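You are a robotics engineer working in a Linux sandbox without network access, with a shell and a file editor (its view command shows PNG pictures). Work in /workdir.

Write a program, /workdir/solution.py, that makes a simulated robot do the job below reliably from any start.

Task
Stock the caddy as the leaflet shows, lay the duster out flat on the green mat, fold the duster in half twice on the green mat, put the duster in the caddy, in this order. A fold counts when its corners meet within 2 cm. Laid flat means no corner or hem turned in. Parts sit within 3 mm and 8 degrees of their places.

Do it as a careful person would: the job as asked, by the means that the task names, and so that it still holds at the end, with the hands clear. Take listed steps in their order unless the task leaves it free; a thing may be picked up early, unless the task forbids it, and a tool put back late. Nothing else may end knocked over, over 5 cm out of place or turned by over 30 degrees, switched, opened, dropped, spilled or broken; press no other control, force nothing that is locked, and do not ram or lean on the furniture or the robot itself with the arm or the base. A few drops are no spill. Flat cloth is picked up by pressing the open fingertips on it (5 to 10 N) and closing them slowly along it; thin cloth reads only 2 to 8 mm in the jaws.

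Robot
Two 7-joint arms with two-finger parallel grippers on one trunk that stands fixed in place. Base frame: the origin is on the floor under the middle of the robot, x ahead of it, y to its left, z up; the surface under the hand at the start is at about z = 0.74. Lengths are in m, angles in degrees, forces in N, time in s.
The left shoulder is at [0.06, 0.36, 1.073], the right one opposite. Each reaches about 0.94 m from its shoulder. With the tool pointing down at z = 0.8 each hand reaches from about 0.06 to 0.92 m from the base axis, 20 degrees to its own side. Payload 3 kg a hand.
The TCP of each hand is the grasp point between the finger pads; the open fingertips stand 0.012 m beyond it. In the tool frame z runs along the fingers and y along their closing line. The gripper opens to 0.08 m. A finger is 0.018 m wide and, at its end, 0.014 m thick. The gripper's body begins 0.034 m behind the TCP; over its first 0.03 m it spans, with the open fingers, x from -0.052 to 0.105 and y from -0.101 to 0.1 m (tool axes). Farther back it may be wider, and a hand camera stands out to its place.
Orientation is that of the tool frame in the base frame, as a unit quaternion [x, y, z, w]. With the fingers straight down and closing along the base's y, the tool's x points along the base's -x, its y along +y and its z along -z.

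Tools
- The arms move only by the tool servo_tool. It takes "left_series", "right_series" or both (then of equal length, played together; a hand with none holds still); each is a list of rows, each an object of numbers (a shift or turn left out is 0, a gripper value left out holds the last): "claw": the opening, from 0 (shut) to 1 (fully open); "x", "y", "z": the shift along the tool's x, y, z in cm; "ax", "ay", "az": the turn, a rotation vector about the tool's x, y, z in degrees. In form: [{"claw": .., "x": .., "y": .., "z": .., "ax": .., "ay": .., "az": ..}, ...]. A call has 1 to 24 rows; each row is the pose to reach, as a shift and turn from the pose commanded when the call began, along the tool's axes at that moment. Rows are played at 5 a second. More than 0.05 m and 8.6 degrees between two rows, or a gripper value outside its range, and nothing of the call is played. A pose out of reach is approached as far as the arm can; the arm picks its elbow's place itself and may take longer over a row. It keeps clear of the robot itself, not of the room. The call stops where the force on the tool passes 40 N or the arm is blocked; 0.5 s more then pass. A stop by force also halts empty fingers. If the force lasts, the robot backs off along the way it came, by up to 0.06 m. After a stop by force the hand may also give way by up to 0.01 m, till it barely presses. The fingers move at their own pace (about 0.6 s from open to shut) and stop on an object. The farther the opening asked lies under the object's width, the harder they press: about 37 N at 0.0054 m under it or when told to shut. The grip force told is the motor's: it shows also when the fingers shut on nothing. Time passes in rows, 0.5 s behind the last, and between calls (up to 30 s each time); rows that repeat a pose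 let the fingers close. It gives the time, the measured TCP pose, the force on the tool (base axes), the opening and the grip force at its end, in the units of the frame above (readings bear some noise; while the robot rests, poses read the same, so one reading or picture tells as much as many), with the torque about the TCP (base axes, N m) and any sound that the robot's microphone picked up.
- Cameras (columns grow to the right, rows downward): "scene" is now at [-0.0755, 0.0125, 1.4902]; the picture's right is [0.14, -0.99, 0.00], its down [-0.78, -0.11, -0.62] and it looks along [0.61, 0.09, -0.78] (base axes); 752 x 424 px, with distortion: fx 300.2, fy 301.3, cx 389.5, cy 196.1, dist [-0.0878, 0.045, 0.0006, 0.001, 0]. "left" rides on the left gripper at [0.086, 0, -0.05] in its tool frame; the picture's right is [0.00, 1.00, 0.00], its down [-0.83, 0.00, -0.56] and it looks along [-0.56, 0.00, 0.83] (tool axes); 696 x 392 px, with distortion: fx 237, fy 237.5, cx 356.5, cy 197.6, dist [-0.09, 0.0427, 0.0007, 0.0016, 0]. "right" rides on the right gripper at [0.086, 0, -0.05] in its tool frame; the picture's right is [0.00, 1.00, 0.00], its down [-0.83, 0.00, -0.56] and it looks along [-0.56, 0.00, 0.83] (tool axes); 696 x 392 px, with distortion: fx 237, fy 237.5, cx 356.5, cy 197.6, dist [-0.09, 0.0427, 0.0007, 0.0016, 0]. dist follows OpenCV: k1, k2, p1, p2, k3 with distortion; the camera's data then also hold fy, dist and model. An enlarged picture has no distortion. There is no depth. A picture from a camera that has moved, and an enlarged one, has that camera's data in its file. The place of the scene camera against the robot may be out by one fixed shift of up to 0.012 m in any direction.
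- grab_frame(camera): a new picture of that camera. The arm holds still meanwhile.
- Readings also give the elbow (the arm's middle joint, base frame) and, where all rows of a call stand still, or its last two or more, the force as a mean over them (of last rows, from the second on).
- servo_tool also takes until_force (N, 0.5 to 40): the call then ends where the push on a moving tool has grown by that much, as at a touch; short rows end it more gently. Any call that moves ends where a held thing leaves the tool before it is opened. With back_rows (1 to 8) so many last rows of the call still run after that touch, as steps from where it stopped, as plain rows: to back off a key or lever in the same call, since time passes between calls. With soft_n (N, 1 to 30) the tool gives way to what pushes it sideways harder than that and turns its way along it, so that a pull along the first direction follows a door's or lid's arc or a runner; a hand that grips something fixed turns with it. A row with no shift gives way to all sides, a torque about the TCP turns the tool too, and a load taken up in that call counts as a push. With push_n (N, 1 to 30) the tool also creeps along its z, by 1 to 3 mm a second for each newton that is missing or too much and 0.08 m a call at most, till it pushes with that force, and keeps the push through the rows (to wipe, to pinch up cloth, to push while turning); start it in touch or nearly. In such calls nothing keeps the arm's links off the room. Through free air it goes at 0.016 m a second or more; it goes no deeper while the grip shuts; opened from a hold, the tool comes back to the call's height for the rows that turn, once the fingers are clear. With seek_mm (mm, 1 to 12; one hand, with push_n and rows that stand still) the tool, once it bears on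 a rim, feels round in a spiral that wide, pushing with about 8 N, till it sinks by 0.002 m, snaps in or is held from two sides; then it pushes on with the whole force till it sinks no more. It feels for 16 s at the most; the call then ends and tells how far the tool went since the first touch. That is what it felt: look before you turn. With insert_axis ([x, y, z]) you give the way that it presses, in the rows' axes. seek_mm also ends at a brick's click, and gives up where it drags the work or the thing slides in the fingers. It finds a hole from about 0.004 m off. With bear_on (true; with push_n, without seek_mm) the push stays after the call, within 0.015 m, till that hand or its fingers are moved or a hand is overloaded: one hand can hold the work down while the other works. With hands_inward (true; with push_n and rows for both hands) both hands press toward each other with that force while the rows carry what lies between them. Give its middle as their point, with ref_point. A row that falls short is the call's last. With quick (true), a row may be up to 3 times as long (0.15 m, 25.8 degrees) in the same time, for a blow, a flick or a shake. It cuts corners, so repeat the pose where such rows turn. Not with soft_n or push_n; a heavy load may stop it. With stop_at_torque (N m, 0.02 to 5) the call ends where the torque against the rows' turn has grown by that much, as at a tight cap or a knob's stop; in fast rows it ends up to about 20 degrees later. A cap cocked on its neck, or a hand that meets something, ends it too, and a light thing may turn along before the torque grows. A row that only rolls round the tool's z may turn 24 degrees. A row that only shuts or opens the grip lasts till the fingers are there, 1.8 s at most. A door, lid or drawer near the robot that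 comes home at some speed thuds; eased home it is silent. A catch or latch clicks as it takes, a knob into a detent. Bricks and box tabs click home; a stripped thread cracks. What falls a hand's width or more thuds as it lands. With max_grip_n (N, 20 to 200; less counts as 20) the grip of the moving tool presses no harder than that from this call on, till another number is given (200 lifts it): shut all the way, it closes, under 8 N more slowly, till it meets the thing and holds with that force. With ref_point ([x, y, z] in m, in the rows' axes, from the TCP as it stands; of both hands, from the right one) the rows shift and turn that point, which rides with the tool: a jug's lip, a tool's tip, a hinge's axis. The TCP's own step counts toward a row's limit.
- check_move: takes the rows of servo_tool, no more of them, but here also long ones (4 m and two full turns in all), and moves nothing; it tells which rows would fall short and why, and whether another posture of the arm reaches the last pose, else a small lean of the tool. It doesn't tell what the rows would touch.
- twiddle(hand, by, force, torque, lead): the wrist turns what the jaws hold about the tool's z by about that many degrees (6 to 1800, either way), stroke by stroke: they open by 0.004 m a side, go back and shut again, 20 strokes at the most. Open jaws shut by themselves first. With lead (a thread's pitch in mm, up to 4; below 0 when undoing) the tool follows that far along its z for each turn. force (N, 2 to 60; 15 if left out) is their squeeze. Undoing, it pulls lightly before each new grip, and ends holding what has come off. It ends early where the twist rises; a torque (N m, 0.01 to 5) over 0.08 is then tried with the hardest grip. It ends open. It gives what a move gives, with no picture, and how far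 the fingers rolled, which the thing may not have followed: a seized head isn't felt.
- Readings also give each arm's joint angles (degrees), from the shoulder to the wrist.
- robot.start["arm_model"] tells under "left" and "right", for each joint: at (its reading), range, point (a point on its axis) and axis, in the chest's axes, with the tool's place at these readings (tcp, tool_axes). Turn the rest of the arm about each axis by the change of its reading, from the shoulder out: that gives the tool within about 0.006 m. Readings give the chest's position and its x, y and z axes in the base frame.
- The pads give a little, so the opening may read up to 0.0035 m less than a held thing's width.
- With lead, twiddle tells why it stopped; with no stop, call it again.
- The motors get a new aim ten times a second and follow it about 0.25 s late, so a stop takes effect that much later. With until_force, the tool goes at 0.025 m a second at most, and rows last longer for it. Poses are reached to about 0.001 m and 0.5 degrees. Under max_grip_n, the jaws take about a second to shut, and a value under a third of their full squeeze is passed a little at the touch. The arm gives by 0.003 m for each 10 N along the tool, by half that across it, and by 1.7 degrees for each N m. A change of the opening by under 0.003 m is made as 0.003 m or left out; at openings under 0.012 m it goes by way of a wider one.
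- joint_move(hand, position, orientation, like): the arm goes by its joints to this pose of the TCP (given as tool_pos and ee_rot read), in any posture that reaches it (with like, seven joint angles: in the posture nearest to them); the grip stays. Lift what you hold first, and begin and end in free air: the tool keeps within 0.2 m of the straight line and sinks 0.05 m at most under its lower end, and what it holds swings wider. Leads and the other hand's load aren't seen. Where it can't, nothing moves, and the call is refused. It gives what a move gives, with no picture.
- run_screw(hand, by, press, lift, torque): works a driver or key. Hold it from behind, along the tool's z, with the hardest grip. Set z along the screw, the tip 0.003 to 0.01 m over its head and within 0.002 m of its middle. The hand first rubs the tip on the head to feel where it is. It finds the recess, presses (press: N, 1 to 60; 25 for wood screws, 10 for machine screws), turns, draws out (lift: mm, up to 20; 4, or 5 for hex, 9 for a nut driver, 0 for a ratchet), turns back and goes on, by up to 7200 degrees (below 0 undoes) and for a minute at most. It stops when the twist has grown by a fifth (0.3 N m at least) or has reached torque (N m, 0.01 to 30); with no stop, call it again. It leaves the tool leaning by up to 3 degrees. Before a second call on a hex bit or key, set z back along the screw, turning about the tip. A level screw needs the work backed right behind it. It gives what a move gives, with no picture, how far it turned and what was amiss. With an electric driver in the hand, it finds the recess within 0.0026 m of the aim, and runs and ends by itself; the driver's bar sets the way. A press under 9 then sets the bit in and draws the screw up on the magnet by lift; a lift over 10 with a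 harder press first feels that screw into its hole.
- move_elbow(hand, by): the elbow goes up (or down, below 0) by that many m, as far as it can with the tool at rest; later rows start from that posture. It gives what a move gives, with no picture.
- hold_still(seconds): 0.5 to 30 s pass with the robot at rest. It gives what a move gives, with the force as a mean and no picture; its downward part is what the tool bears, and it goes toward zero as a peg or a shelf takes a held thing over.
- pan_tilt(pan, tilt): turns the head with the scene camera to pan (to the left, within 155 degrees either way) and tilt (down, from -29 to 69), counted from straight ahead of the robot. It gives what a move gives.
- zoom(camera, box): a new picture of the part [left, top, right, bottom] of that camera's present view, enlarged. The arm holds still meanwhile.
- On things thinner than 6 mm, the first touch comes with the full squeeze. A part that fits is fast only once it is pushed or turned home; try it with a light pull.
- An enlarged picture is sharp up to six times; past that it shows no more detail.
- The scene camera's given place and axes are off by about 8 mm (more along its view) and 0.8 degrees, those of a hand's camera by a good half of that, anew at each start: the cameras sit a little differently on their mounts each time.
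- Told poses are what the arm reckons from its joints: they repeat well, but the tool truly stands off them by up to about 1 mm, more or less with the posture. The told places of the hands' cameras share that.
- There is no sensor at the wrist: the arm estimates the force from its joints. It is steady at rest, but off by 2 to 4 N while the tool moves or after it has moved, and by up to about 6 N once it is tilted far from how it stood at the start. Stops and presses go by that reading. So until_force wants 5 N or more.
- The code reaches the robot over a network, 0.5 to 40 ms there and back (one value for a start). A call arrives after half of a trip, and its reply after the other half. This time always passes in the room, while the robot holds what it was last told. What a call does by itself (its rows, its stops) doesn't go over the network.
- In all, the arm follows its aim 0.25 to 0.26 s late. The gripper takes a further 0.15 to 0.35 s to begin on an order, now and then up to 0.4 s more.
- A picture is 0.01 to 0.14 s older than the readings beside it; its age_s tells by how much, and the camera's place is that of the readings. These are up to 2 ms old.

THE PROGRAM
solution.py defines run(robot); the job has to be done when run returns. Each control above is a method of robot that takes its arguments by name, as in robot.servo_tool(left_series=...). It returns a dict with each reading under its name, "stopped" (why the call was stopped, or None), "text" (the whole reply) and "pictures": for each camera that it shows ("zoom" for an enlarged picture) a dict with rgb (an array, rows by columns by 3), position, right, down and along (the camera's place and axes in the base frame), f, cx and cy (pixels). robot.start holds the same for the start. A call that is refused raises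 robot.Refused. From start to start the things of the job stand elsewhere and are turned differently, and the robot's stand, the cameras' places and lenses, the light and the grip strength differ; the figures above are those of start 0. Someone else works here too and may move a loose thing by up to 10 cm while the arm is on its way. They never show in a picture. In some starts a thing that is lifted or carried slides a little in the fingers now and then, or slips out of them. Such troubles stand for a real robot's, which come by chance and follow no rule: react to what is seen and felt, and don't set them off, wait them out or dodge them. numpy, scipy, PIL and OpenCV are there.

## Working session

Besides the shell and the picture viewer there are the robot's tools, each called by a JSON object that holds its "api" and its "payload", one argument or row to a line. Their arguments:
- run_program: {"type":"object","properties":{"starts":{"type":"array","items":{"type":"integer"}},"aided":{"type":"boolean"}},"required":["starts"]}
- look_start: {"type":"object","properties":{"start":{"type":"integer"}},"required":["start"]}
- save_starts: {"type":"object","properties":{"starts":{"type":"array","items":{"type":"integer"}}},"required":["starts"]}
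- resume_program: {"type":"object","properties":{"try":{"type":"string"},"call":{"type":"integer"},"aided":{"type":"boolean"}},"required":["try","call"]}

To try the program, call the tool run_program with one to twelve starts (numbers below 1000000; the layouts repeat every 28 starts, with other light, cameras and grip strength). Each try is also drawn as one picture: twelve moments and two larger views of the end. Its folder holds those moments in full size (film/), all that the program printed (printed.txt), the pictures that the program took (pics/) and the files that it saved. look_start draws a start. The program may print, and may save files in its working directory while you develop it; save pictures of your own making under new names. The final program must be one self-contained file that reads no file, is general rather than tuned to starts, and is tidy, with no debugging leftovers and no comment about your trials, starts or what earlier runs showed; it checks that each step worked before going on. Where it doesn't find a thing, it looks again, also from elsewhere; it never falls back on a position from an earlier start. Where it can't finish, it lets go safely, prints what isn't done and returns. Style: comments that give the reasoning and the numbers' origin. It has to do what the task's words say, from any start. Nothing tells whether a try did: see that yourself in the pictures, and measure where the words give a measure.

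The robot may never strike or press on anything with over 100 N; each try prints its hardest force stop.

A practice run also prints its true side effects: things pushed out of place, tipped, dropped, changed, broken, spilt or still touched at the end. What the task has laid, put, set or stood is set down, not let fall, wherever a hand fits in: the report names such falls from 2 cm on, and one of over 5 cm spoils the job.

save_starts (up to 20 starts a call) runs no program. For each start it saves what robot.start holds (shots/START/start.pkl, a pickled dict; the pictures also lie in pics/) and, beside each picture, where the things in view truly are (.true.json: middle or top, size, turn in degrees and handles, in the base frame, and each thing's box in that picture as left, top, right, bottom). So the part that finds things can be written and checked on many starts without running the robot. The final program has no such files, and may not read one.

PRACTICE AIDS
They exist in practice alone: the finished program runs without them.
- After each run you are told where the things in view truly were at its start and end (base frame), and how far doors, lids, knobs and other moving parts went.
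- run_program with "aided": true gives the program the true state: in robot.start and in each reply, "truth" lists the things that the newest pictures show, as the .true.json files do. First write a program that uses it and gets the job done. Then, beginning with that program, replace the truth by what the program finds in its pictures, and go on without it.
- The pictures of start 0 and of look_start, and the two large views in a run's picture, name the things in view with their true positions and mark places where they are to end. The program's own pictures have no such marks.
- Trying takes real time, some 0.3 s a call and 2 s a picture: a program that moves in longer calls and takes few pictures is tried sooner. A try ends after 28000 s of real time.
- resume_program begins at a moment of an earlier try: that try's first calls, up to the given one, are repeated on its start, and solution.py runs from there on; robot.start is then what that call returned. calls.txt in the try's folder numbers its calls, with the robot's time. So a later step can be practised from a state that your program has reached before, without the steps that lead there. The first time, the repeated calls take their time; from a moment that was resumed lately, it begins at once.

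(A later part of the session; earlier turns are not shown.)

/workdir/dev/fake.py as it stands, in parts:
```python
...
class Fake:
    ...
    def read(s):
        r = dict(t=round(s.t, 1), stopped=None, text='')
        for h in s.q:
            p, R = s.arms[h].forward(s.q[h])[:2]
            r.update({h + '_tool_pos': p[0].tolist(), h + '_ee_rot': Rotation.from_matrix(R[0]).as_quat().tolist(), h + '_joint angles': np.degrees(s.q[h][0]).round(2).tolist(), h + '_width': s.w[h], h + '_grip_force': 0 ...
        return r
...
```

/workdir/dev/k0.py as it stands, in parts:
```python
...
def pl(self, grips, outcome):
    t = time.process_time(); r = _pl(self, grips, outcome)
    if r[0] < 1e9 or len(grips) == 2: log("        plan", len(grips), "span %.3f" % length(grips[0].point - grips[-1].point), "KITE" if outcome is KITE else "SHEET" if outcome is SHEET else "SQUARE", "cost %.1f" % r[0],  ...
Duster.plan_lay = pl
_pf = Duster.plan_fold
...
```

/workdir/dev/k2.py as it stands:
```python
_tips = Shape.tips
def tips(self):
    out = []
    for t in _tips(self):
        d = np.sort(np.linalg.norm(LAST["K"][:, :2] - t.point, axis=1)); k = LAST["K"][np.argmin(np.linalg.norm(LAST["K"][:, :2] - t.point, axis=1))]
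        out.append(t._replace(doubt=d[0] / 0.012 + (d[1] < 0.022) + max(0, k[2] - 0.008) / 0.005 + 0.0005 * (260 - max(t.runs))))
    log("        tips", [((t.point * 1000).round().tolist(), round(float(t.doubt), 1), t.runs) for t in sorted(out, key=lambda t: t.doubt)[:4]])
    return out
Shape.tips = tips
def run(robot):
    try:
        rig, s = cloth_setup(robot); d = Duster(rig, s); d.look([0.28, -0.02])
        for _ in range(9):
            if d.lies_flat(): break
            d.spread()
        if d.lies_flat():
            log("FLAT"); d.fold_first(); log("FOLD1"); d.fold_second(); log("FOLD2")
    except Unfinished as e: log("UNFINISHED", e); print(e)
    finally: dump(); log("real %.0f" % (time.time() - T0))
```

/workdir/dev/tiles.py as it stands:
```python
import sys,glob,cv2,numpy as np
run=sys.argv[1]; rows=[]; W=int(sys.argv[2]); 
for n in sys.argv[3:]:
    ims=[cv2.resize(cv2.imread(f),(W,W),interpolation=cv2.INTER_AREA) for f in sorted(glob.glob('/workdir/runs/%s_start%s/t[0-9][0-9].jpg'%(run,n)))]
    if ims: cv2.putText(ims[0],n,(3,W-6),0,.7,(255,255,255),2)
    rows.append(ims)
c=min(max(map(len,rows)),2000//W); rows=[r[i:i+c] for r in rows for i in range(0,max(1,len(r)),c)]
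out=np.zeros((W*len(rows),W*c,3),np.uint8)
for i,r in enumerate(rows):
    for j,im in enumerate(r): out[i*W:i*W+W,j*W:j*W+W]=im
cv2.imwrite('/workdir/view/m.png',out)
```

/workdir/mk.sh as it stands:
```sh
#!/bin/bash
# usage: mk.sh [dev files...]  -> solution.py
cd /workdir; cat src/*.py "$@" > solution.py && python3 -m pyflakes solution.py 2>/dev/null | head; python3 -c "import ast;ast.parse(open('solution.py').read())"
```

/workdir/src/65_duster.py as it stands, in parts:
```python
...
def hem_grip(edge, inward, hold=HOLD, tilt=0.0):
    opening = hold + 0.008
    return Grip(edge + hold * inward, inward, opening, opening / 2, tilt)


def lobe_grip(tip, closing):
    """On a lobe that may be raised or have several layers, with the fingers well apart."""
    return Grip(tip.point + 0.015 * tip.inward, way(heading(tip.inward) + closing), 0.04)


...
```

{"api": "run_program", "payload": {
  "starts": [0,8,2,14,19,1],
  "aided": true
}}

```text
start 0: the program crashed; ended at 51 s after 28 calls; force stops 0; side effects: none; picture: runs/028_start0/film.png
truly, at the start (base frame, m): graphite tube middle [0.495, 0.454, 0.767], turned -4.0 degrees; brass slide middle [0.368, 0.49, 0.77], turned 4.0 degrees; fret oil bottle middle [0.646, 0.491, 0.777], turned -171.0 degrees; string wax stick middle [0.29, 0.421, 0.774], turned -73.0 degrees; guitar polish bottle middle [0.616, 0.416, 0.785], turned 46.0 degrees; soundhole humidifier middle [0.541, 0.492, 0.777], turned 73.0 degrees; duster middle [0.69, -0.06, 0.756], its own corners [[0.599, -0.012, 0.75], [0.599, -0.071, 0.744], [0.789, -0.057, 0.741], [0.726, 0.032, 0.745]], 31% lying open; green mat top [0.437, 0.017, 0.742], turned 90.0 degrees; caddy top [0.422, 0.323, 0.746], turned 90.0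 degrees; burnt valve middle [0.585, -0.322, 0.829], turned -90.0 degrees; thumb nut middle [0.585, -0.36, 0.886], turned -90.0 degrees; retainer bar middle [0.585, -0.36, 0.874], turned -90.0 degrees; pickup cover middle [0.417, 0.668, 0.751], turned -90.0 degrees; amplifier chassis middle [0.62, -0.36, 0.815], turned -90.0 degrees; burnt valve middle [0.585, -0.398, 0.829], turned -90.0 degrees; black coil middle [0.389, 0.968, 0.746], turned -90.0 degrees
truly, at the end (base frame, m): graphite tube middle [0.495, 0.454, 0.767], turned -4.0 degrees; brass slide middle [0.368, 0.49, 0.77], turned 4.0 degrees; fret oil bottle middle [0.646, 0.491, 0.777], turned -171.0 degrees; string wax stick middle [0.29, 0.421, 0.774], turned -73.0 degrees; guitar polish bottle middle [0.616, 0.416, 0.785], turned 46.0 degrees; soundhole humidifier middle [0.541, 0.492, 0.777], turned 73.0 degrees; duster middle [0.69, -0.06, 0.756], its own corners [[0.599, -0.012, 0.75], [0.599, -0.071, 0.744], [0.789, -0.057, 0.741], [0.726, 0.032, 0.745]], 31% lying open; green mat top [0.437, 0.017, 0.742], turned 90.0 degrees; caddy top [0.422, 0.323, 0.746], turned 90.0 degrees; pickup cover middle [0.417, 0.668, 0.751], turned -90.0 degrees; burnt valve middle [0.585, -0.322, 0.829], turned -90.0 degrees; thumb nut middle [0.585, -0.36, 0.886], turned -90.0 degrees; retainer bar middle [0.585, -0.36, 0.874], turned -90.0 degrees; leaflet middle [0.787, 0.287, 0.873], turned -90.0 degrees
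Traceback (most recent call last):
  File "solution.py", line 1896, in run
    d.spread()
    ~~~~~~~~^^
  File "solution.py", line 1713, in spread
    grips = [hem_grip(tip.point, tip.inward)] * (tip.doubt < 1) + [lobe_grip(tip, closing) for closing in (90, 45, 135, 0)]
            ~~~~~~~~~~~~~~~~~~~~~~~~~~~~~~~~~~^~~~~~~~~~~~~~~~~
TypeError: can't multiply sequence by non-int of type 'numpy.bool'

start 8: the program crashed; ended at 48 s after 28 calls; force stops 0; side effects: none; picture: runs/028_start8/film.png
truly, at the start (base frame, m): graphite tube middle [0.351, 0.453, 0.767], turned 12.0 degrees; brass slide middle [0.376, 0.491, 0.77], turned -85.0 degrees; fret oil bottle middle [0.456, 0.49, 0.777], turned -96.0 degrees; string wax stick middle [0.606, 0.347, 0.774], turned 132.0 degrees; guitar polish bottle middle [0.315, 0.508, 0.785], turned 4.0 degrees; soundhole humidifier middle [0.547, 0.494, 0.777], turned 149.0 degrees; duster middle [0.753, -0.038, 0.756], its own corners [[0.696, 0.028, 0.741], [0.669, -0.048, 0.744], [0.854, -0.053, 0.741], [0.805, 0.043, 0.748]], 29% lying open; green mat top [0.437, 0.017, 0.742], turned 90.0 degrees; caddy top [0.422, 0.323, 0.746], turned 90.0 degrees; pickup cover middle [0.417, 0.668, 0.751], turned -90.0 degrees; burnt valve middle [0.585, -0.322, 0.829], turned -90.0 degrees; thumb nut middle [0.585, -0.36, 0.886], turned -90.0 degrees; retainer bar middle [0.585, -0.36, 0.874], turned -90.0 degrees; black coil middle [0.389, 0.968, 0.746], turned -90.0 degrees; pole piece middle [0.547, 0.743, 0.76], turned -90.0 degrees; pole piece middle [0.547, 0.71, 0.76], turned -90.0 degrees
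truly, at the end (base frame, m): graphite tube middle [0.351, 0.453, 0.767], turned 12.0 degrees; brass slide middle [0.376, 0.491, 0.77], turned -85.0 degrees; fret oil bottle middle [0.456, 0.49, 0.777], turned -96.0 degrees; string wax stick middle [0.606, 0.347, 0.774], turned 132.0 degrees; guitar polish bottle middle [0.315, 0.508, 0.785], turned 4.0 degrees; soundhole humidifier middle [0.547, 0.494, 0.777], turned 149.0 degrees; duster middle [0.753, -0.038, 0.756], its own corners [[0.696, 0.028, 0.741], [0.669, -0.048, 0.744], [0.854, -0.053, 0.741], [0.805, 0.043, 0.748]], 29% lying open; green mat top [0.437, 0.017, 0.742], turned 90.0 degrees; caddy top [0.422, 0.323, 0.746], turned 90.0 degrees; pickup cover middle [0.417, 0.668, 0.751], turned -90.0 degrees; burnt valve middle [0.585, -0.322, 0.829], turned -90.0 degrees; thumb nut middle [0.585, -0.36, 0.886], turned -90.0 degrees; retainer bar middle [0.585, -0.36, 0.874], turned -90.0 degrees; leaflet middle [0.783, 0.292, 0.873], turned -95.0 degrees
Traceback (most recent call last):
  File "solution.py", line 1896, in run
    d.spread()
    ~~~~~~~~^^
  File "solution.py", line 1713, in spread
    grips = [hem_grip(tip.point, tip.inward)] * (tip.doubt < 1) + [lobe_grip(tip, closing) for closing in (90, 45, 135, 0)]
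            ~~~~~~~~~~~~~~~~~~~~~~~~~~~~~~~~~~^~~~~~~~~~~~~~~~~
TypeError: can't multiply sequence by non-int of type 'numpy.bool'

start 2: the program crashed; ended at 51 s after 28 calls; force stops 0; side effects: none; picture: runs/028_start2/film.png
truly, at the start (base frame, m): graphite tube middle [0.292, 0.54, 0.767], turned -44.0 degrees; brass slide middle [0.341, 0.575, 0.77], turned 46.0 degrees; fret oil bottle middle [0.555, 0.57, 0.777], turned -100.0 degrees; string wax stick middle [0.615, 0.42, 0.774], turned 86.0 degrees; guitar polish bottle middle [0.491, 0.599, 0.785], turned -91.0 degrees; soundhole humidifier middle [0.656, 0.535, 0.777], turned -101.0 degrees; duster middle [0.748, 0.074, 0.76], its own corners [[0.673, 0.127, 0.741], [0.677, 0.07, 0.744], [0.845, 0.007, 0.741], [0.813, 0.14, 0.743]], 29% lying open; green mat top [0.437, 0.117, 0.742], turned 90.0 degrees; caddy top [0.422, 0.423, 0.746], turned 90.0 degrees; caddy middle [0.447, 0.423, 0.755], turned -90.0 degrees; pickup cover middle [0.417, 0.768, 0.751], turned -90.0 degrees; pole piece middle [0.547, 0.744, 0.76], turned -90.0 degrees; pole piece middle [0.597, 0.744, 0.76], turned -90.0 degrees; pole piece middle [0.547, 0.777, 0.76], turned -90.0 degrees; burnt valve middle [0.585, -0.222, 0.829], turned -90.0 degrees; thumb nut middle [0.585, -0.26, 0.886], turned -90.0 degrees
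truly, at the end (base frame, m): graphite tube middle [0.292, 0.54, 0.767], turned -44.0 degrees; brass slide middle [0.341, 0.575, 0.77], turned 46.0 degrees; fret oil bottle middle [0.555, 0.57, 0.777], turned -100.0 degrees; string wax stick middle [0.615, 0.42, 0.774], turned 86.0 degrees; guitar polish bottle middle [0.491, 0.599, 0.785], turned -91.0 degrees; soundhole humidifier middle [0.656, 0.535, 0.777], turned -101.0 degrees; duster middle [0.748, 0.074, 0.76], its own corners [[0.673, 0.127, 0.741], [0.677, 0.07, 0.744], [0.845, 0.007, 0.741], [0.813, 0.14, 0.743]], 29% lying open; green mat top [0.437, 0.117, 0.742], turned 90.0 degrees; caddy top [0.422, 0.423, 0.746], turned 90.0 degrees; pickup cover middle [0.417, 0.768, 0.751], turned -90.0 degrees; burnt valve middle [0.585, -0.222, 0.829], turned -90.0 degrees; thumb nut middle [0.585, -0.26, 0.886], turned -90.0 degrees; retainer bar middle [0.585, -0.26, 0.874], turned -90.0 degrees; leaflet middle [0.789, 0.393, 0.873], turned -92.0 degrees
Traceback (most recent call last):
  File "solution.py", line 1896, in run
    d.spread()
    ~~~~~~~~^^
  File "solution.py", line 1713, in spread
    grips = [hem_grip(tip.point, tip.inward)] * (tip.doubt < 1) + [lobe_grip(tip, closing) for closing in (90, 45, 135, 0)]
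            ~~~~~~~~~~~~~~~~~~~~~~~~~~~~~~~~~~^~~~~~~~~~~~~~~~~
TypeError: can't multiply sequence by non-int of type 'numpy.bool'

start 14: the program crashed; ended at 48 s after 29 calls; force stops 0; side effects: none; picture: runs/028_start14/film.png
truly, at the start (base frame, m): graphite tube middle [0.66, 0.592, 0.767], turned -173.0 degrees; brass slide middle [0.458, 0.623, 0.77], turned -165.0 degrees; fret oil bottle middle [0.521, 0.616, 0.777], turned 9.0 degrees; string wax stick middle [0.66, 0.635, 0.774], turned -116.0 degrees; guitar polish bottle middle [0.664, 0.446, 0.785], turned -166.0 degrees; soundhole humidifier middle [0.707, 0.603, 0.777], turned 29.0 degrees; duster middle [0.775, 0.093, 0.754], its own corners [[0.725, 0.155, 0.741], [0.673, 0.104, 0.752], [0.881, 0.059, 0.741], [0.804, 0.184, 0.742]], 36% lying open; green mat top [0.487, 0.167, 0.742], turned 90.0 degrees; caddy top [0.472, 0.473, 0.746], turned 90.0 degrees; thumb nut middle [0.635, -0.21, 0.886], turned -90.0 degrees; burnt valve middle [0.635, -0.172, 0.829], turned -90.0 degrees; retainer bar middle [0.635, -0.21, 0.874], turned -90.0 degrees; burnt valve middle [0.635, -0.248, 0.829], turned -90.0 degrees; pickup cover middle [0.467, 0.818, 0.751], turned -90.0 degrees; amplifier chassis middle [0.67, -0.21, 0.815], turned -90.0 degrees
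truly, at the end (base frame, m): graphite tube middle [0.66, 0.592, 0.767], turned -173.0 degrees; brass slide middle [0.458, 0.623, 0.77], turned -165.0 degrees; fret oil bottle middle [0.521, 0.616, 0.777], turned 9.0 degrees; string wax stick middle [0.66, 0.635, 0.774], turned -116.0 degrees; guitar polish bottle middle [0.664, 0.446, 0.785], turned -166.0 degrees; soundhole humidifier middle [0.707, 0.603, 0.777], turned 29.0 degrees; duster middle [0.775, 0.093, 0.754], its own corners [[0.725, 0.155, 0.741], [0.673, 0.104, 0.752], [0.881, 0.059, 0.741], [0.804, 0.184, 0.742]], 36% lying open; green mat top [0.487, 0.167, 0.742], turned 90.0 degrees; caddy top [0.472, 0.473, 0.746], turned 90.0 degrees; burnt valve middle [0.635, -0.172, 0.829], turned -90.0 degrees; thumb nut middle [0.635, -0.21, 0.886], turned -90.0 degrees; retainer bar middle [0.635, -0.21, 0.874], turned -90.0 degrees; leaflet middle [0.841, 0.46, 0.873], turned -90.0 degrees; pickup cover middle [0.467, 0.818, 0.751], turned -90.0 degrees
Traceback (most recent call last):
  File "solution.py", line 1896, in run
    d.spread()
    ~~~~~~~~^^
  File "solution.py", line 1713, in spread
    grips = [hem_grip(tip.point, tip.inward)] * (tip.doubt < 1) + [lobe_grip(tip, closing) for closing in (90, 45, 135, 0)]
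            ~~~~~~~~~~~~~~~~~~~~~~~~~~~~~~~~~~^~~~~~~~~~~~~~~~~
TypeError: can't multiply sequence by non-int of type 'numpy.bool'

start 19: the program crashed; ended at 50 s after 28 calls; force stops 0; side effects: none; picture: runs/028_start19/film.png
truly, at the start (base frame, m): graphite tube middle [0.336, 0.491, 0.767], turned 106.0 degrees; brass slide middle [0.295, 0.487, 0.77], turned -102.0 degrees; fret oil bottle middle [0.402, 0.472, 0.777], turned -80.0 degrees; string wax stick middle [0.291, 0.407, 0.774], turned 44.0 degrees; guitar polish bottle middle [0.559, 0.482, 0.785], turned -117.0 degrees; soundhole humidifier middle [0.456, 0.477, 0.777], turned -139.0 degrees; duster middle [0.705, -0.035, 0.756], its own corners [[0.654, 0.038, 0.741], [0.603, -0.033, 0.747], [0.806, -0.081, 0.741], [0.785, 0.028, 0.742]], 30% lying open; green mat top [0.437, 0.017, 0.742], turned 90.0 degrees; caddy top [0.422, 0.323, 0.746], turned 90.0 degrees; caddy middle [0.447, 0.323, 0.755], turned -90.0 degrees; thumb nut middle [0.585, -0.36, 0.886], turned -90.0 degrees; burnt valve middle [0.585, -0.322, 0.829], turned -90.0 degrees; retainer bar middle [0.585, -0.36, 0.874], turned -90.0 degrees; leaflet middle [0.737, 0.294, 0.873], turned -85.0 degrees; pickup cover middle [0.417, 0.668, 0.751], turned -90.0 degrees; pole piece middle [0.547, 0.644, 0.76], turned -90.0 degrees
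truly, at the end (base frame, m): graphite tube middle [0.336, 0.491, 0.767], turned 106.0 degrees; brass slide middle [0.295, 0.487, 0.77], turned -102.0 degrees; fret oil bottle middle [0.402, 0.472, 0.777], turned -80.0 degrees; string wax stick middle [0.291, 0.407, 0.774], turned 44.0 degrees; guitar polish bottle middle [0.559, 0.482, 0.785], turned -117.0 degrees; soundhole humidifier middle [0.456, 0.477, 0.777], turned -139.0 degrees; duster middle [0.705, -0.035, 0.756], its own corners [[0.654, 0.038, 0.741], [0.603, -0.033, 0.747], [0.806, -0.081, 0.741], [0.785, 0.028, 0.742]], 30% lying open; green mat top [0.437, 0.017, 0.742], turned 90.0 degrees; caddy top [0.422, 0.323, 0.746], turned 90.0 degrees; thumb nut middle [0.585, -0.36, 0.886], turned -90.0 degrees; burnt valve middle [0.585, -0.322, 0.829], turned -90.0 degrees; retainer bar middle [0.585, -0.36, 0.874], turned -90.0 degrees; pickup cover middle [0.417, 0.668, 0.751], turned -90.0 degrees; leaflet middle [0.737, 0.294, 0.873], turned -85.0 degrees; amplifier chassis middle [0.62, -0.36, 0.815], turned -90.0 degrees
Traceback (most recent call last):
  File "solution.py", line 1896, in run
    d.spread()
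    ~~~~~~~~^^
  File "solution.py", line 1713, in spread
    grips = [hem_grip(tip.point, tip.inward)] * (tip.doubt < 1) + [lobe_grip(tip, closing) for closing in (90, 45, 135, 0)]
            ~~~~~~~~~~~~~~~~~~~~~~~~~~~~~~~~~~^~~~~~~~~~~~~~~~~
TypeError: can't multiply sequence by non-int of type 'numpy.bool'

start 1: the program crashed; ended at 48 s after 27 calls; force stops 0; side effects: none; picture: runs/028_start1/film.png
truly, at the start (base frame, m): graphite tube middle [0.34, 0.468, 0.767], turned 81.0 degrees; brass slide middle [0.287, 0.4, 0.77], turned -102.0 degrees; fret oil bottle middle [0.529, 0.477, 0.777], turned -50.0 degrees; string wax stick middle [0.43, 0.481, 0.774], turned 30.0 degrees; guitar polish bottle middle [0.617, 0.39, 0.785], turned 44.0 degrees; soundhole humidifier middle [0.582, 0.494, 0.777], turned -107.0 degrees; duster middle [0.75, -0.026, 0.756], its own corners [[0.706, 0.028, 0.741], [0.672, -0.032, 0.746], [0.851, -0.085, 0.741], [0.789, 0.06, 0.743]], 31% lying open; green mat top [0.437, 0.017, 0.742], turned 90.0 degrees; caddy top [0.422, 0.323, 0.746], turned 90.0 degrees; caddy middle [0.447, 0.323, 0.755], turned -90.0 degrees; pickup cover middle [0.417, 0.668, 0.751], turned -90.0 degrees; pole piece middle [0.547, 0.644, 0.76], turned -90.0 degrees; pole piece middle [0.547, 0.677, 0.76], turned -90.0 degrees; pole piece middle [0.597, 0.644, 0.76], turned -90.0 degrees; burnt valve middle [0.585, -0.322, 0.829], turned -90.0 degrees; pole piece middle [0.547, 0.71, 0.76], turned -90.0 degrees
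truly, at the end (base frame, m): graphite tube middle [0.34, 0.468, 0.767], turned 81.0 degrees; brass slide middle [0.287, 0.4, 0.77], turned -102.0 degrees; fret oil bottle middle [0.529, 0.477, 0.777], turned -50.0 degrees; string wax stick middle [0.43, 0.481, 0.774], turned 30.0 degrees; guitar polish bottle middle [0.617, 0.39, 0.785], turned 44.0 degrees; soundhole humidifier middle [0.582, 0.494, 0.777], turned -107.0 degrees; duster middle [0.75, -0.026, 0.756], its own corners [[0.706, 0.028, 0.741], [0.672, -0.032, 0.746], [0.851, -0.085, 0.741], [0.789, 0.06, 0.743]], 31% lying open; green mat top [0.437, 0.017, 0.742], turned 90.0 degrees; caddy top [0.422, 0.323, 0.746], turned 90.0 degrees; pickup cover middle [0.417, 0.668, 0.751], turned -90.0 degrees; burnt valve middle [0.585, -0.322, 0.829], turned -90.0 degrees; thumb nut middle [0.585, -0.36, 0.886], turned -90.0 degrees; leaflet middle [0.786, 0.305, 0.873], turned -88.0 degrees; retainer bar middle [0.585, -0.36, 0.874], turned -90.0 degrees
Traceback (most recent call last):
  File "solution.py", line 1896, in run
    d.spread()
    ~~~~~~~~^^
  File "solution.py", line 1713, in spread
    grips = [hem_grip(tip.point, tip.inward)] * (tip.doubt < 1) + [lobe_grip(tip, closing) for closing in (90, 45, 135, 0)]
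            ~~~~~~~~~~~~~~~~~~~~~~~~~~~~~~~~~~^~~~~~~~~~~~~~~~~
TypeError: can't multiply sequence by non-int of type 'numpy.bool'
```

```bash
cd /workdir && python3 - <<'E'
s=open('src/65_duster.py').read()
s=s.replace("grips = [hem_grip(tip.point, tip.inward)] * (tip.doubt < 1) + [lobe_grip(tip, closing) for closing in (90, 45, 135, 0)]",
"grips = ([hem_grip(tip.point, tip.inward)] if tip.doubt < 1 else []) + [lobe_grip(tip, closing) for closing in (90, 45, 135, 0)]")
open('src/65_duster.py','w').write(s)
E
./mk.sh dev/dbg.py dev/k0.py dev/k2.py
```

```text
(no output)
```

{"api": "run_program", "payload": {
  "starts": [0,8,2,14,19,1],
  "aided": true
}}

```text
start 0: the program crashed; ended at 52 s after 28 calls; force stops 0; side effects: none; picture: runs/029_start0/film.png
truly, at the start (base frame, m): graphite tube middle [0.495, 0.454, 0.767], turned -4.0 degrees; brass slide middle [0.368, 0.49, 0.77], turned 4.0 degrees; fret oil bottle middle [0.646, 0.491, 0.777], turned -171.0 degrees; string wax stick middle [0.29, 0.421, 0.774], turned -73.0 degrees; guitar polish bottle middle [0.616, 0.416, 0.785], turned 46.0 degrees; soundhole humidifier middle [0.541, 0.492, 0.777], turned 73.0 degrees; duster middle [0.69, -0.06, 0.756], its own corners [[0.599, -0.012, 0.75], [0.599, -0.071, 0.744], [0.789, -0.057, 0.741], [0.726, 0.032, 0.745]], 31% lying open; green mat top [0.437, 0.017, 0.742], turned 90.0 degrees; caddy top [0.422, 0.323, 0.746], turned 90.0 degrees; burnt valve middle [0.585, -0.322, 0.829], turned -90.0 degrees; thumb nut middle [0.585, -0.36, 0.886], turned -90.0 degrees; retainer bar middle [0.585, -0.36, 0.874], turned -90.0 degrees; pickup cover middle [0.417, 0.668, 0.751], turned -90.0 degrees; amplifier chassis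 middle [0.62, -0.36, 0.815], turned -90.0 degrees; burnt valve middle [0.585, -0.398, 0.829], turned -90.0 degrees; black coil middle [0.389, 0.968, 0.746], turned -90.0 degrees
truly, at the end (base frame, m): graphite tube middle [0.495, 0.454, 0.767], turned -4.0 degrees; brass slide middle [0.368, 0.49, 0.77], turned 4.0 degrees; fret oil bottle middle [0.646, 0.491, 0.777], turned -171.0 degrees; string wax stick middle [0.29, 0.421, 0.774], turned -73.0 degrees; guitar polish bottle middle [0.616, 0.416, 0.785], turned 46.0 degrees; soundhole humidifier middle [0.541, 0.492, 0.777], turned 73.0 degrees; duster middle [0.69, -0.06, 0.756], its own corners [[0.599, -0.012, 0.75], [0.599, -0.071, 0.744], [0.789, -0.057, 0.741], [0.726, 0.032, 0.745]], 31% lying open; green mat top [0.437, 0.017, 0.742], turned 90.0 degrees; caddy top [0.422, 0.323, 0.746], turned 90.0 degrees; pickup cover middle [0.417, 0.668, 0.751], turned -90.0 degrees; burnt valve middle [0.585, -0.322, 0.829], turned -90.0 degrees; thumb nut middle [0.585, -0.36, 0.886], turned -90.0 degrees; retainer bar middle [0.585, -0.36, 0.874], turned -90.0 degrees; leaflet middle [0.787, 0.287, 0.873], turned -90.0 degrees
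Traceback (most recent call last):
  File "solution.py", line 1896, in run
    d.spread()
    ~~~~~~~~^^
  File "solution.py", line 1714, in spread
    if any(self.lay([grip], KITE) for grip in grips):
       ~~~^^^^^^^^^^^^^^^^^^^^^^^^^^^^^^^^^^^^^^^^^^
  File "solution.py", line 1714, in <genexpr>
    if any(self.lay([grip], KITE) for grip in grips):
           ~~~~~~~~^^^^^^^^^^^^^^
  File "solution.py", line 1684, in lay
    cost, place, hands = self.plan_lay(grips, outcome)
    ^^^^^^^^^^^^^^^^^^
TypeError: cannot unpack non-iterable NoneType object

start 8: the program crashed; ended at 48 s after 28 calls; force stops 0; side effects: none; picture: runs/029_start8/film.png
truly, at the start (base frame, m): graphite tube middle [0.351, 0.453, 0.767], turned 12.0 degrees; brass slide middle [0.376, 0.491, 0.77], turned -85.0 degrees; fret oil bottle middle [0.456, 0.49, 0.777], turned -96.0 degrees; string wax stick middle [0.606, 0.347, 0.774], turned 132.0 degrees; guitar polish bottle middle [0.315, 0.508, 0.785], turned 4.0 degrees; soundhole humidifier middle [0.547, 0.494, 0.777], turned 149.0 degrees; duster middle [0.753, -0.038, 0.756], its own corners [[0.696, 0.028, 0.741], [0.669, -0.048, 0.744], [0.854, -0.053, 0.741], [0.805, 0.043, 0.748]], 29% lying open; green mat top [0.437, 0.017, 0.742], turned 90.0 degrees; caddy top [0.422, 0.323, 0.746], turned 90.0 degrees; pickup cover middle [0.417, 0.668, 0.751], turned -90.0 degrees; burnt valve middle [0.585, -0.322, 0.829], turned -90.0 degrees; thumb nut middle [0.585, -0.36, 0.886], turned -90.0 degrees; retainer bar middle [0.585, -0.36, 0.874], turned -90.0 degrees; black coil middle [0.389, 0.968, 0.746], turned -90.0 degrees; pole piece middle [0.547, 0.743, 0.76], turned -90.0 degrees; pole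 piece middle [0.547, 0.71, 0.76], turned -90.0 degrees
truly, at the end (base frame, m): graphite tube middle [0.351, 0.453, 0.767], turned 12.0 degrees; brass slide middle [0.376, 0.491, 0.77], turned -85.0 degrees; fret oil bottle middle [0.456, 0.49, 0.777], turned -96.0 degrees; string wax stick middle [0.606, 0.347, 0.774], turned 132.0 degrees; guitar polish bottle middle [0.315, 0.508, 0.785], turned 4.0 degrees; soundhole humidifier middle [0.547, 0.494, 0.777], turned 149.0 degrees; duster middle [0.753, -0.038, 0.756], its own corners [[0.696, 0.028, 0.741], [0.669, -0.048, 0.744], [0.854, -0.053, 0.741], [0.805, 0.043, 0.748]], 29% lying open; green mat top [0.437, 0.017, 0.742], turned 90.0 degrees; caddy top [0.422, 0.323, 0.746], turned 90.0 degrees; pickup cover middle [0.417, 0.668, 0.751], turned -90.0 degrees; leaflet middle [0.783, 0.292, 0.873], turned -95.0 degrees; burnt valve middle [0.585, -0.322, 0.829], turned -90.0 degrees; thumb nut middle [0.585, -0.36, 0.886], turned -90.0 degrees; retainer bar middle [0.585, -0.36, 0.874], turned -90.0 degrees
Traceback (most recent call last):
  File "solution.py", line 1896, in run
    d.spread()
    ~~~~~~~~^^
  File "solution.py", line 1714, in spread
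    if any(self.lay([grip], KITE) for grip in grips):
       ~~~^^^^^^^^^^^^^^^^^^^^^^^^^^^^^^^^^^^^^^^^^^
  File "solution.py", line 1714, in <genexpr>
    if any(self.lay([grip], KITE) for grip in grips):
           ~~~~~~~~^^^^^^^^^^^^^^
  File "solution.py", line 1684, in lay
    cost, place, hands = self.plan_lay(grips, outcome)
    ^^^^^^^^^^^^^^^^^^
TypeError: cannot unpack non-iterable NoneType object

start 2: the program crashed; ended at 47 s after 28 calls; force stops 0; side effects: none; picture: runs/029_start2/film.png
truly, at the start (base frame, m): graphite tube middle [0.292, 0.54, 0.767], turned -44.0 degrees; brass slide middle [0.341, 0.575, 0.77], turned 46.0 degrees; fret oil bottle middle [0.555, 0.57, 0.777], turned -100.0 degrees; string wax stick middle [0.615, 0.42, 0.774], turned 86.0 degrees; guitar polish bottle middle [0.491, 0.599, 0.785], turned -91.0 degrees; soundhole humidifier middle [0.656, 0.535, 0.777], turned -101.0 degrees; duster middle [0.748, 0.074, 0.76], its own corners [[0.673, 0.127, 0.741], [0.677, 0.07, 0.744], [0.845, 0.007, 0.741], [0.813, 0.14, 0.743]], 29% lying open; green mat top [0.437, 0.117, 0.742], turned 90.0 degrees; caddy top [0.422, 0.423, 0.746], turned 90.0 degrees; caddy middle [0.447, 0.423, 0.755], turned -90.0 degrees; pickup cover middle [0.417, 0.768, 0.751], turned -90.0 degrees; pole piece middle [0.547, 0.744, 0.76], turned -90.0 degrees; pole piece middle [0.597, 0.744, 0.76], turned -90.0 degrees; pole piece middle [0.547, 0.777, 0.76], turned -90.0 degrees; burnt valve middle [0.585, -0.222, 0.829], turned -90.0 degrees; thumb nut middle [0.585, -0.26, 0.886], turned -90.0 degrees
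truly, at the end (base frame, m): graphite tube middle [0.292, 0.54, 0.767], turned -44.0 degrees; brass slide middle [0.341, 0.575, 0.77], turned 46.0 degrees; fret oil bottle middle [0.555, 0.57, 0.777], turned -100.0 degrees; string wax stick middle [0.615, 0.42, 0.774], turned 86.0 degrees; guitar polish bottle middle [0.491, 0.599, 0.785], turned -91.0 degrees; soundhole humidifier middle [0.656, 0.535, 0.777], turned -101.0 degrees; duster middle [0.748, 0.074, 0.76], its own corners [[0.673, 0.127, 0.741], [0.677, 0.07, 0.744], [0.845, 0.007, 0.741], [0.813, 0.14, 0.743]], 29% lying open; green mat top [0.437, 0.117, 0.742], turned 90.0 degrees; caddy top [0.422, 0.423, 0.746], turned 90.0 degrees; pickup cover middle [0.417, 0.768, 0.751], turned -90.0 degrees; thumb nut middle [0.585, -0.26, 0.886], turned -90.0 degrees; burnt valve middle [0.585, -0.222, 0.829], turned -90.0 degrees; retainer bar middle [0.585, -0.26, 0.874], turned -90.0 degrees; leaflet middle [0.789, 0.393, 0.873], turned -92.0 degrees
Traceback (most recent call last):
  File "solution.py", line 1896, in run
    d.spread()
    ~~~~~~~~^^
  File "solution.py", line 1714, in spread
    if any(self.lay([grip], KITE) for grip in grips):
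       ~~~^^^^^^^^^^^^^^^^^^^^^^^^^^^^^^^^^^^^^^^^^^
  File "solution.py", line 1714, in <genexpr>
    if any(self.lay([grip], KITE) for grip in grips):
           ~~~~~~~~^^^^^^^^^^^^^^
  File "solution.py", line 1684, in lay
    cost, place, hands = self.plan_lay(grips, outcome)
    ^^^^^^^^^^^^^^^^^^
TypeError: cannot unpack non-iterable NoneType object

start 14: the program crashed; ended at 48 s after 29 calls; force stops 0; side effects: none; picture: runs/029_start14/film.png
truly, at the start (base frame, m): graphite tube middle [0.66, 0.592, 0.767], turned -173.0 degrees; brass slide middle [0.458, 0.623, 0.77], turned -165.0 degrees; fret oil bottle middle [0.521, 0.616, 0.777], turned 9.0 degrees; string wax stick middle [0.66, 0.635, 0.774], turned -116.0 degrees; guitar polish bottle middle [0.664, 0.446, 0.785], turned -166.0 degrees; soundhole humidifier middle [0.707, 0.603, 0.777], turned 29.0 degrees; duster middle [0.775, 0.093, 0.754], its own corners [[0.725, 0.155, 0.741], [0.673, 0.104, 0.752], [0.881, 0.059, 0.741], [0.804, 0.184, 0.742]], 36% lying open; green mat top [0.487, 0.167, 0.742], turned 90.0 degrees; caddy top [0.472, 0.473, 0.746], turned 90.0 degrees; thumb nut middle [0.635, -0.21, 0.886], turned -90.0 degrees; burnt valve middle [0.635, -0.172, 0.829], turned -90.0 degrees; retainer bar middle [0.635, -0.21, 0.874], turned -90.0 degrees; burnt valve middle [0.635, -0.248, 0.829], turned -90.0 degrees; pickup cover middle [0.467, 0.818, 0.751], turned -90.0 degrees; amplifier chassis middle [0.67, -0.21, 0.815], turned -90.0 degrees
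truly, at the end (base frame, m): graphite tube middle [0.66, 0.592, 0.767], turned -173.0 degrees; brass slide middle [0.458, 0.623, 0.77], turned -165.0 degrees; fret oil bottle middle [0.521, 0.616, 0.777], turned 9.0 degrees; string wax stick middle [0.66, 0.635, 0.774], turned -116.0 degrees; guitar polish bottle middle [0.664, 0.446, 0.785], turned -166.0 degrees; soundhole humidifier middle [0.707, 0.603, 0.777], turned 29.0 degrees; duster middle [0.775, 0.093, 0.754], its own corners [[0.725, 0.155, 0.741], [0.673, 0.104, 0.752], [0.881, 0.059, 0.741], [0.804, 0.184, 0.742]], 36% lying open; green mat top [0.487, 0.167, 0.742], turned 90.0 degrees; caddy top [0.472, 0.473, 0.746], turned 90.0 degrees; burnt valve middle [0.635, -0.172, 0.829], turned -90.0 degrees; thumb nut middle [0.635, -0.21, 0.886], turned -90.0 degrees; retainer bar middle [0.635, -0.21, 0.874], turned -90.0 degrees; leaflet middle [0.841, 0.46, 0.873], turned -90.0 degrees; pickup cover middle [0.467, 0.818, 0.751], turned -90.0 degrees
Traceback (most recent call last):
  File "solution.py", line 1896, in run
    d.spread()
    ~~~~~~~~^^
  File "solution.py", line 1714, in spread
    if any(self.lay([grip], KITE) for grip in grips):
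       ~~~^^^^^^^^^^^^^^^^^^^^^^^^^^^^^^^^^^^^^^^^^^
  File "solution.py", line 1714, in <genexpr>
    if any(self.lay([grip], KITE) for grip in grips):
           ~~~~~~~~^^^^^^^^^^^^^^
  File "solution.py", line 1684, in lay
    cost, place, hands = self.plan_lay(grips, outcome)
    ^^^^^^^^^^^^^^^^^^
TypeError: cannot unpack non-iterable NoneType object

start 19: the program ran to its end; ended at 321 s after 171 calls; force stops 0; side effects: none; picture: runs/029_start19/film.png
truly, at the start (base frame, m): graphite tube middle [0.336, 0.491, 0.767], turned 106.0 degrees; brass slide middle [0.295, 0.487, 0.77], turned -102.0 degrees; fret oil bottle middle [0.402, 0.472, 0.777], turned -80.0 degrees; string wax stick middle [0.291, 0.407, 0.774], turned 44.0 degrees; guitar polish bottle middle [0.559, 0.482, 0.785], turned -117.0 degrees; soundhole humidifier middle [0.456, 0.477, 0.777], turned -139.0 degrees; duster middle [0.705, -0.035, 0.756], its own corners [[0.654, 0.038, 0.741], [0.603, -0.033, 0.747], [0.806, -0.081, 0.741], [0.785, 0.028, 0.742]], 30% lying open; green mat top [0.437, 0.017, 0.742], turned 90.0 degrees; caddy top [0.422, 0.323, 0.746], turned 90.0 degrees; caddy middle [0.447, 0.323, 0.755], turned -90.0 degrees; thumb nut middle [0.585, -0.36, 0.886], turned -90.0 degrees; burnt valve middle [0.585, -0.322, 0.829], turned -90.0 degrees; retainer bar middle [0.585, -0.36, 0.874], turned -90.0 degrees; leaflet middle [0.737, 0.294, 0.873], turned -85.0 degrees; pickup cover middle [0.417, 0.668, 0.751], turned -90.0 degrees; pole piece middle [0.547, 0.644, 0.76], turned -90.0 degrees
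truly, at the end (base frame, m): graphite tube middle [0.336, 0.491, 0.767], turned 106.0 degrees; brass slide middle [0.295, 0.487, 0.77], turned -102.0 degrees; fret oil bottle middle [0.402, 0.472, 0.777], turned -80.0 degrees; string wax stick middle [0.291, 0.407, 0.774], turned 44.0 degrees; guitar polish bottle middle [0.559, 0.482, 0.785], turned -117.0 degrees; soundhole humidifier middle [0.456, 0.477, 0.777], turned -139.0 degrees; duster middle [0.43, -0.024, 0.751], its own corners [[0.544, 0.041, 0.743], [0.506, 0.07, 0.757], [0.285, -0.016, 0.746], [0.445, -0.026, 0.758]], 43% lying open; green mat top [0.437, 0.017, 0.742], turned 90.0 degrees; caddy top [0.422, 0.323, 0.746], turned 90.0 degrees; pickup cover middle [0.417, 0.668, 0.751], turned -90.0 degrees; leaflet middle [0.737, 0.294, 0.873], turned -85.0 degrees; caddy middle [0.447, 0.323, 0.755], turned -90.0 degrees; burnt valve middle [0.585, -0.322, 0.829], turned -90.0 degrees; thumb nut middle [0.585, -0.36, 0.886], turned -90.0 degrees

start 1: the program crashed; ended at 47 s after 27 calls; force stops 0; side effects: none; picture: runs/029_start1/film.png
truly, at the start (base frame, m): graphite tube middle [0.34, 0.468, 0.767], turned 81.0 degrees; brass slide middle [0.287, 0.4, 0.77], turned -102.0 degrees; fret oil bottle middle [0.529, 0.477, 0.777], turned -50.0 degrees; string wax stick middle [0.43, 0.481, 0.774], turned 30.0 degrees; guitar polish bottle middle [0.617, 0.39, 0.785], turned 44.0 degrees; soundhole humidifier middle [0.582, 0.494, 0.777], turned -107.0 degrees; duster middle [0.75, -0.026, 0.756], its own corners [[0.706, 0.028, 0.741], [0.672, -0.032, 0.746], [0.851, -0.085, 0.741], [0.789, 0.06, 0.743]], 31% lying open; green mat top [0.437, 0.017, 0.742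], turned 90.0 degrees; caddy top [0.422, 0.323, 0.746], turned 90.0 degrees; caddy middle [0.447, 0.323, 0.755], turned -90.0 degrees; pickup cover middle [0.417, 0.668, 0.751], turned -90.0 degrees; pole piece middle [0.547, 0.644, 0.76], turned -90.0 degrees; pole piece middle [0.547, 0.677, 0.76], turned -90.0 degrees; pole piece middle [0.597, 0.644, 0.76], turned -90.0 degrees; burnt valve middle [0.585, -0.322, 0.829], turned -90.0 degrees; pole piece middle [0.547, 0.71, 0.76], turned -90.0 degrees
truly, at the end (base frame, m): graphite tube middle [0.34, 0.468, 0.767], turned 81.0 degrees; brass slide middle [0.287, 0.4, 0.77], turned -102.0 degrees; fret oil bottle middle [0.529, 0.477, 0.777], turned -50.0 degrees; string wax stick middle [0.43, 0.481, 0.774], turned 30.0 degrees; guitar polish bottle middle [0.617, 0.39, 0.785], turned 44.0 degrees; soundhole humidifier middle [0.582, 0.494, 0.777], turned -107.0 degrees; duster middle [0.75, -0.026, 0.756], its own corners [[0.706, 0.028, 0.741], [0.672, -0.032, 0.746], [0.851, -0.085, 0.741], [0.789, 0.06, 0.743]], 31% lying open; green mat top [0.437, 0.017, 0.742], turned 90.0 degrees; caddy top [0.422, 0.323, 0.746], turned 90.0 degrees; pickup cover middle [0.417, 0.668, 0.751], turned -90.0 degrees; burnt valve middle [0.585, -0.322, 0.829], turned -90.0 degrees; thumb nut middle [0.585, -0.36, 0.886], turned -90.0 degrees; leaflet middle [0.786, 0.305, 0.873], turned -88.0 degrees; retainer bar middle [0.585, -0.36, 0.874], turned -90.0 degrees
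Traceback (most recent call last):
  File "solution.py", line 1896, in run
    d.spread()
    ~~~~~~~~^^
  File "solution.py", line 1714, in spread
    if any(self.lay([grip], KITE) for grip in grips):
       ~~~^^^^^^^^^^^^^^^^^^^^^^^^^^^^^^^^^^^^^^^^^^
  File "solution.py", line 1714, in <genexpr>
    if any(self.lay([grip], KITE) for grip in grips):
           ~~~~~~~~^^^^^^^^^^^^^^
  File "solution.py", line 1684, in lay
    cost, place, hands = self.plan_lay(grips, outcome)
    ^^^^^^^^^^^^^^^^^^
TypeError: cannot unpack non-iterable NoneType object
```

```bash
cd /workdir && python3 - <<'E'
s=open('dev/k0.py').read()
s=s.replace('"cpu %.1f" % (time.process_time() - t)); return r','"cpu %.1f" % (time.process_time() - t))\n    return r')
open('dev/k0.py','w').write(s)
E
cut -c1-260 runs/029_start19/log.txt | grep -v "^        truth"; python3 dev/tiles.py 029 330 19; cat dev/fake.py
```

```text
fine [0.4379 0.0177 0.74  ] 0.27485850127748507 [-0.0008 -0.0039  0.0004 -0.005  -0.0019  0.0013]
leaflet [0.2805 0.2967 0.1232]
second [-0.0001 -0.0001  0.0027  0.0066 -0.0028  0.    ]
  49.2 call 28 LOOK area 0.307 mid [281. -61.] sides [208. 134. 133.  92.] short [55. 10. 36. 44.] real 41
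        tips [([165.0, -53.0], 0.2, [20, 176]), ([347.0, 8.0], 0.2, [23, 93]), ([214.0, 17.0], 0.3, [24, 25]), ([372.0, -124.0], 2.0, [121, 107])]
        plan 2 span 0.140 SHEET cost inf None cpu 0.1
        plan 1 span 0.000 KITE cost 0.0 (60, [-0.01, 0.0], 0.2) cpu 2.2
  76.2 call 38 take True [('left', [184.0, -58.0], 'slide', 1.7)]
        let go [('left', 1.7, [42.0, 91.0, 21.0])]
  96.2 call 48 LOOK area 0.404 mid [-36. -33.] sides [123. 267.  39. 226.] short [ 47.  44. 123.   2.] real 100
        tips [([-98.0, -148.0], 0.4, [125, 102]), ([-1.0, -125.0], 3.9, [102, 250]), ([38.0, 113.0], 5.9, [116, 179]), ([-135.0, -30.0], 9.1, [56, 125])]
        plan 2 span 0.102 SHEET cost 0.0 (-165, [0.01, 0.0], 0.1) cpu 3.7
 125.1 call 60 take True [('right', [-83.0, -132.0], 'slide', 0.0), ('left', [-114.0, -34.0], 'slide', 1.7)]
   call 61 servo_tool | left joints allow a turn about the tool's z of: [250.0, -110.0] right joints allow a turn about the tool's z of: [250.0, -180.0] stopped in row 4 (right hand): the held thing left the tool; the commanded pose is now the measured one [('
        let go [('right', 0.0, [-93.0, -103.0, 21.0]), ('left', 1.7, [-118.0, -4.0, 20.0])]
 148.7 call 70 LOOK area 0.463 mid [26. 15.] sides [ 60. 237. 169. 255.] short [  3. 108.  39.   7.] real 171
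        tips [([150.0, -26.0], 0.2, [92, 92]), ([130.0, 74.0], 1.4, [20, 73]), ([86.0, 130.0], 7.0, [73, 218]), ([-127.0, -9.0], 7.8, [40, 78])]
        plan 1 span 0.000 KITE cost 0.0 (60, [-0.01, 0.0], 0.2) cpu 0.7
        let go [('left', 0.0, [132.0, -18.0, 16.0])]
 165.0 call 80 take False [('left', [132.0, -17.0], 'slide', 30.0)]
 167.6 call 83 LOOK area 0.455 mid [26. 16.] sides [ 58. 234. 160. 254.] short [  3. 102.  40.   8.] real 197
        tips [([146.0, -19.0], 0.3, [87, 61]), ([132.0, 74.0], 1.7, [20, 73]), ([-9.0, -66.0], 3.8, [119, 32]), ([87.0, 130.0], 7.2, [73, 216])]
        plan 1 span 0.000 KITE cost 0.0 (60, [-0.01, 0.0], 0.2) cpu 0.7
        let go [('left', 0.0, [127.0, -12.0, 16.0])]
 184.3 call 93 take False [('left', [127.0, -12.0], 'slide', 30.0)]
 186.8 call 96 LOOK area 0.448 mid [25. 16.] sides [ 60. 229. 155. 254.] short [ 3. 94. 40.  7.] real 221
        tips [([143.0, -16.0], 0.3, [86, 47]), ([132.0, 73.0], 1.5, [21, 73]), ([-10.0, -67.0], 3.9, [119, 32]), ([87.0, 129.0], 7.0, [73, 215])]
        plan 1 span 0.000 KITE cost 0.0 (60, [-0.01, 0.0], 0.2) cpu 0.7
        let go [('left', 0.0, [124.0, -10.0, 16.0])]
 203.4 call 106 take False [('left', [124.0, -10.0], 'slide', 30.0)]
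 205.8 call 109 LOOK area 0.443 mid [24. 16.] sides [ 60. 227. 154. 254.] short [ 3. 93. 41.  7.] real 243
        tips [([141.0, -16.0], 0.3, [73, 46]), ([132.0, 73.0], 1.8, [22, 72]), ([127.0, 36.0], 4.1, [56, 25]), ([73.0, -40.0], 5.9, [64, 73])]
        plan 1 span 0.000 KITE cost 0.0 (60, [-0.01, 0.0], 0.2) cpu 0.7
        let go [('left', 0.0, [123.0, -10.0, 16.0])]
 223.7 call 119 take False [('left', [122.0, -9.0], 'slide', 30.0)]
 226.1 call 122 LOOK area 0.434 mid [23. 17.] sides [ 60. 222. 152. 253.] short [ 3. 89. 46.  7.] real 270
        tips [([134.0, -15.0], 0.3, [68, 44]), ([131.0, 73.0], 1.8, [21, 72]), ([126.0, 34.0], 4.3, [54, 27]), ([87.0, 129.0], 7.1, [72, 215])]
        plan 1 span 0.000 KITE cost 0.0 (60, [-0.01, 0.0], 0.2) cpu 0.8
        let go [('left', 0.0, [116.0, -8.0, 16.0])]
 243.1 call 132 take False [('left', [116.0, -8.0], 'slide', 30.0)]
 245.6 call 135 LOOK area 0.415 mid [18. 18.] sides [ 57. 214. 144. 255.] short [ 2. 81. 54.  7.] real 294
        tips [([123.0, -11.0], 0.3, [62, 39]), ([131.0, 75.0], 2.6, [23, 71]), ([-9.0, -66.0], 3.9, [118, 31]), ([120.0, 30.0], 5.5, [49, 29])]
        plan 1 span 0.000 KITE cost 0.0 (60, [-0.01, 0.0], 0.2) cpu 0.7
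        let go [('left', 0.0, [105.0, -3.0, 16.0])]
 263.3 call 145 take False [('left', [104.0, -3.0], 'slide', 30.0)]
 265.8 call 148 LOOK area 0.404 mid [17. 18.] sides [ 60. 205. 136. 255.] short [ 3. 70. 55.  6.] real 322
        tips [([116.0, -5.0], 0.4, [113, 34]), ([131.0, 75.0], 2.4, [24, 70]), ([-8.0, -66.0], 3.9, [119, 30]), ([116.0, 35.0], 5.0, [16, 23])]
        plan 2 span 0.089 SHEET cost 0.6 (-135, [0.01, 0.0], 0.3) cpu 2.2
 292.8 call 159 take True [('left', [99.0, 10.0], 'slide', 1.7), ('right', [17.0, -25.0], 'slide', 1.9)]
        let go [('left', 1.7, [-130.0, -38.0, 20.0]), ('right', 1.9, [-68.0, -100.0, 20.0])]
 320.7 call 171 LOOK area 0.444 mid [-14. -38.] sides [144. 135. 239. 123.] short [57. 63. 23. 14.] real 406
real 406
"""A kinematic stand-in for the robot: checks rows and planning without the simulator."""
import pickle, numpy as np, json, glob
from scipy.spatial.transform import Rotation
class Fake:
    class Refused(Exception): pass
    def __init__(s, n, S):
        s.start = pickle.load(open('/workdir/shots/%d/start.pkl' % n, 'rb')); s.S = S
        s.arms = {h: S.Arm(s.start['arm_model'][h], np.array(s.start['chest position']), np.eye(3)) for h in S.HANDS}
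        s.q = {h: np.radians(s.start[h + '_joint angles'])[None] for h in S.HANDS}; s.w = {h: 0.08 for h in S.HANDS}; s.t = 0; s.trace = []; s.short = []
        s.T = {}
        for f in glob.glob('/workdir/shots/%d/pics/*.true.json' % n):
            for t in json.load(open(f))['things']: s.T[t['name']] = t
    def read(s):
        r = dict(t=round(s.t, 1), stopped=None, text='')
        for h in s.q:
            p, R = s.arms[h].forward(s.q[h])[:2]
            r.update({h + '_tool_pos': p[0].tolist(), h + '_ee_rot': Rotation.from_matrix(R[0]).as_quat().tolist(), h + '_joint angles': np.degrees(s.q[h][0]).round(2).tolist(), h + '_width': s.w[h], h + '_grip_force': 0, h + '_ft_force': [0, 0, 0]})
        return r
    def servo_tool(s, left_series=None, right_series=None, **k):
        ser = {h: x for h, x in (('left', left_series), ('right', right_series)) if x}
        base = {h: [a[0] for a in s.arms[h].forward(s.q[h])[:2]] for h in ser}; prev = dict(base)
        n = len(next(iter(ser.values()))); assert 1 <= n <= 24 and all(len(x) == n for x in ser.values())
        for i in range(n):
            for h, rows in ser.items():
                g = rows[i].get; p0, R0 = base[h]
                p = p0 + R0 @ np.array([g('x', 0), g('y', 0), g('z', 0)]) / 100; R = R0 @ Rotation.from_rotvec([g('ax', 0), g('ay', 0), g('az', 0)], degrees=True).as_matrix()
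                assert np.linalg.norm(p - prev[h][0]) < 0.05 + 1e-9 or s.short, 'shift'
                assert s.S.angle_between(R, prev[h][1]) < 8.6 or s.short, 'turn'
                prev[h] = p, R
                s.q[h], m = s.arms[h].solve(p[None], R[None], s.q[h], 5)
                if m[0] > 0.003: s.short.append((round(s.t, 1), h, round(float(m[0]), 3)))
                if 'claw' in rows[i]: s.w[h] = rows[i]['claw'] * 0.08
            s.t += 0.2; s.trace.append((s.t, dict(s.q), dict(s.w)))
        s.t += 0.5
        return s.read()
    def hold_still(s, seconds): s.t += seconds; return s.read()
```

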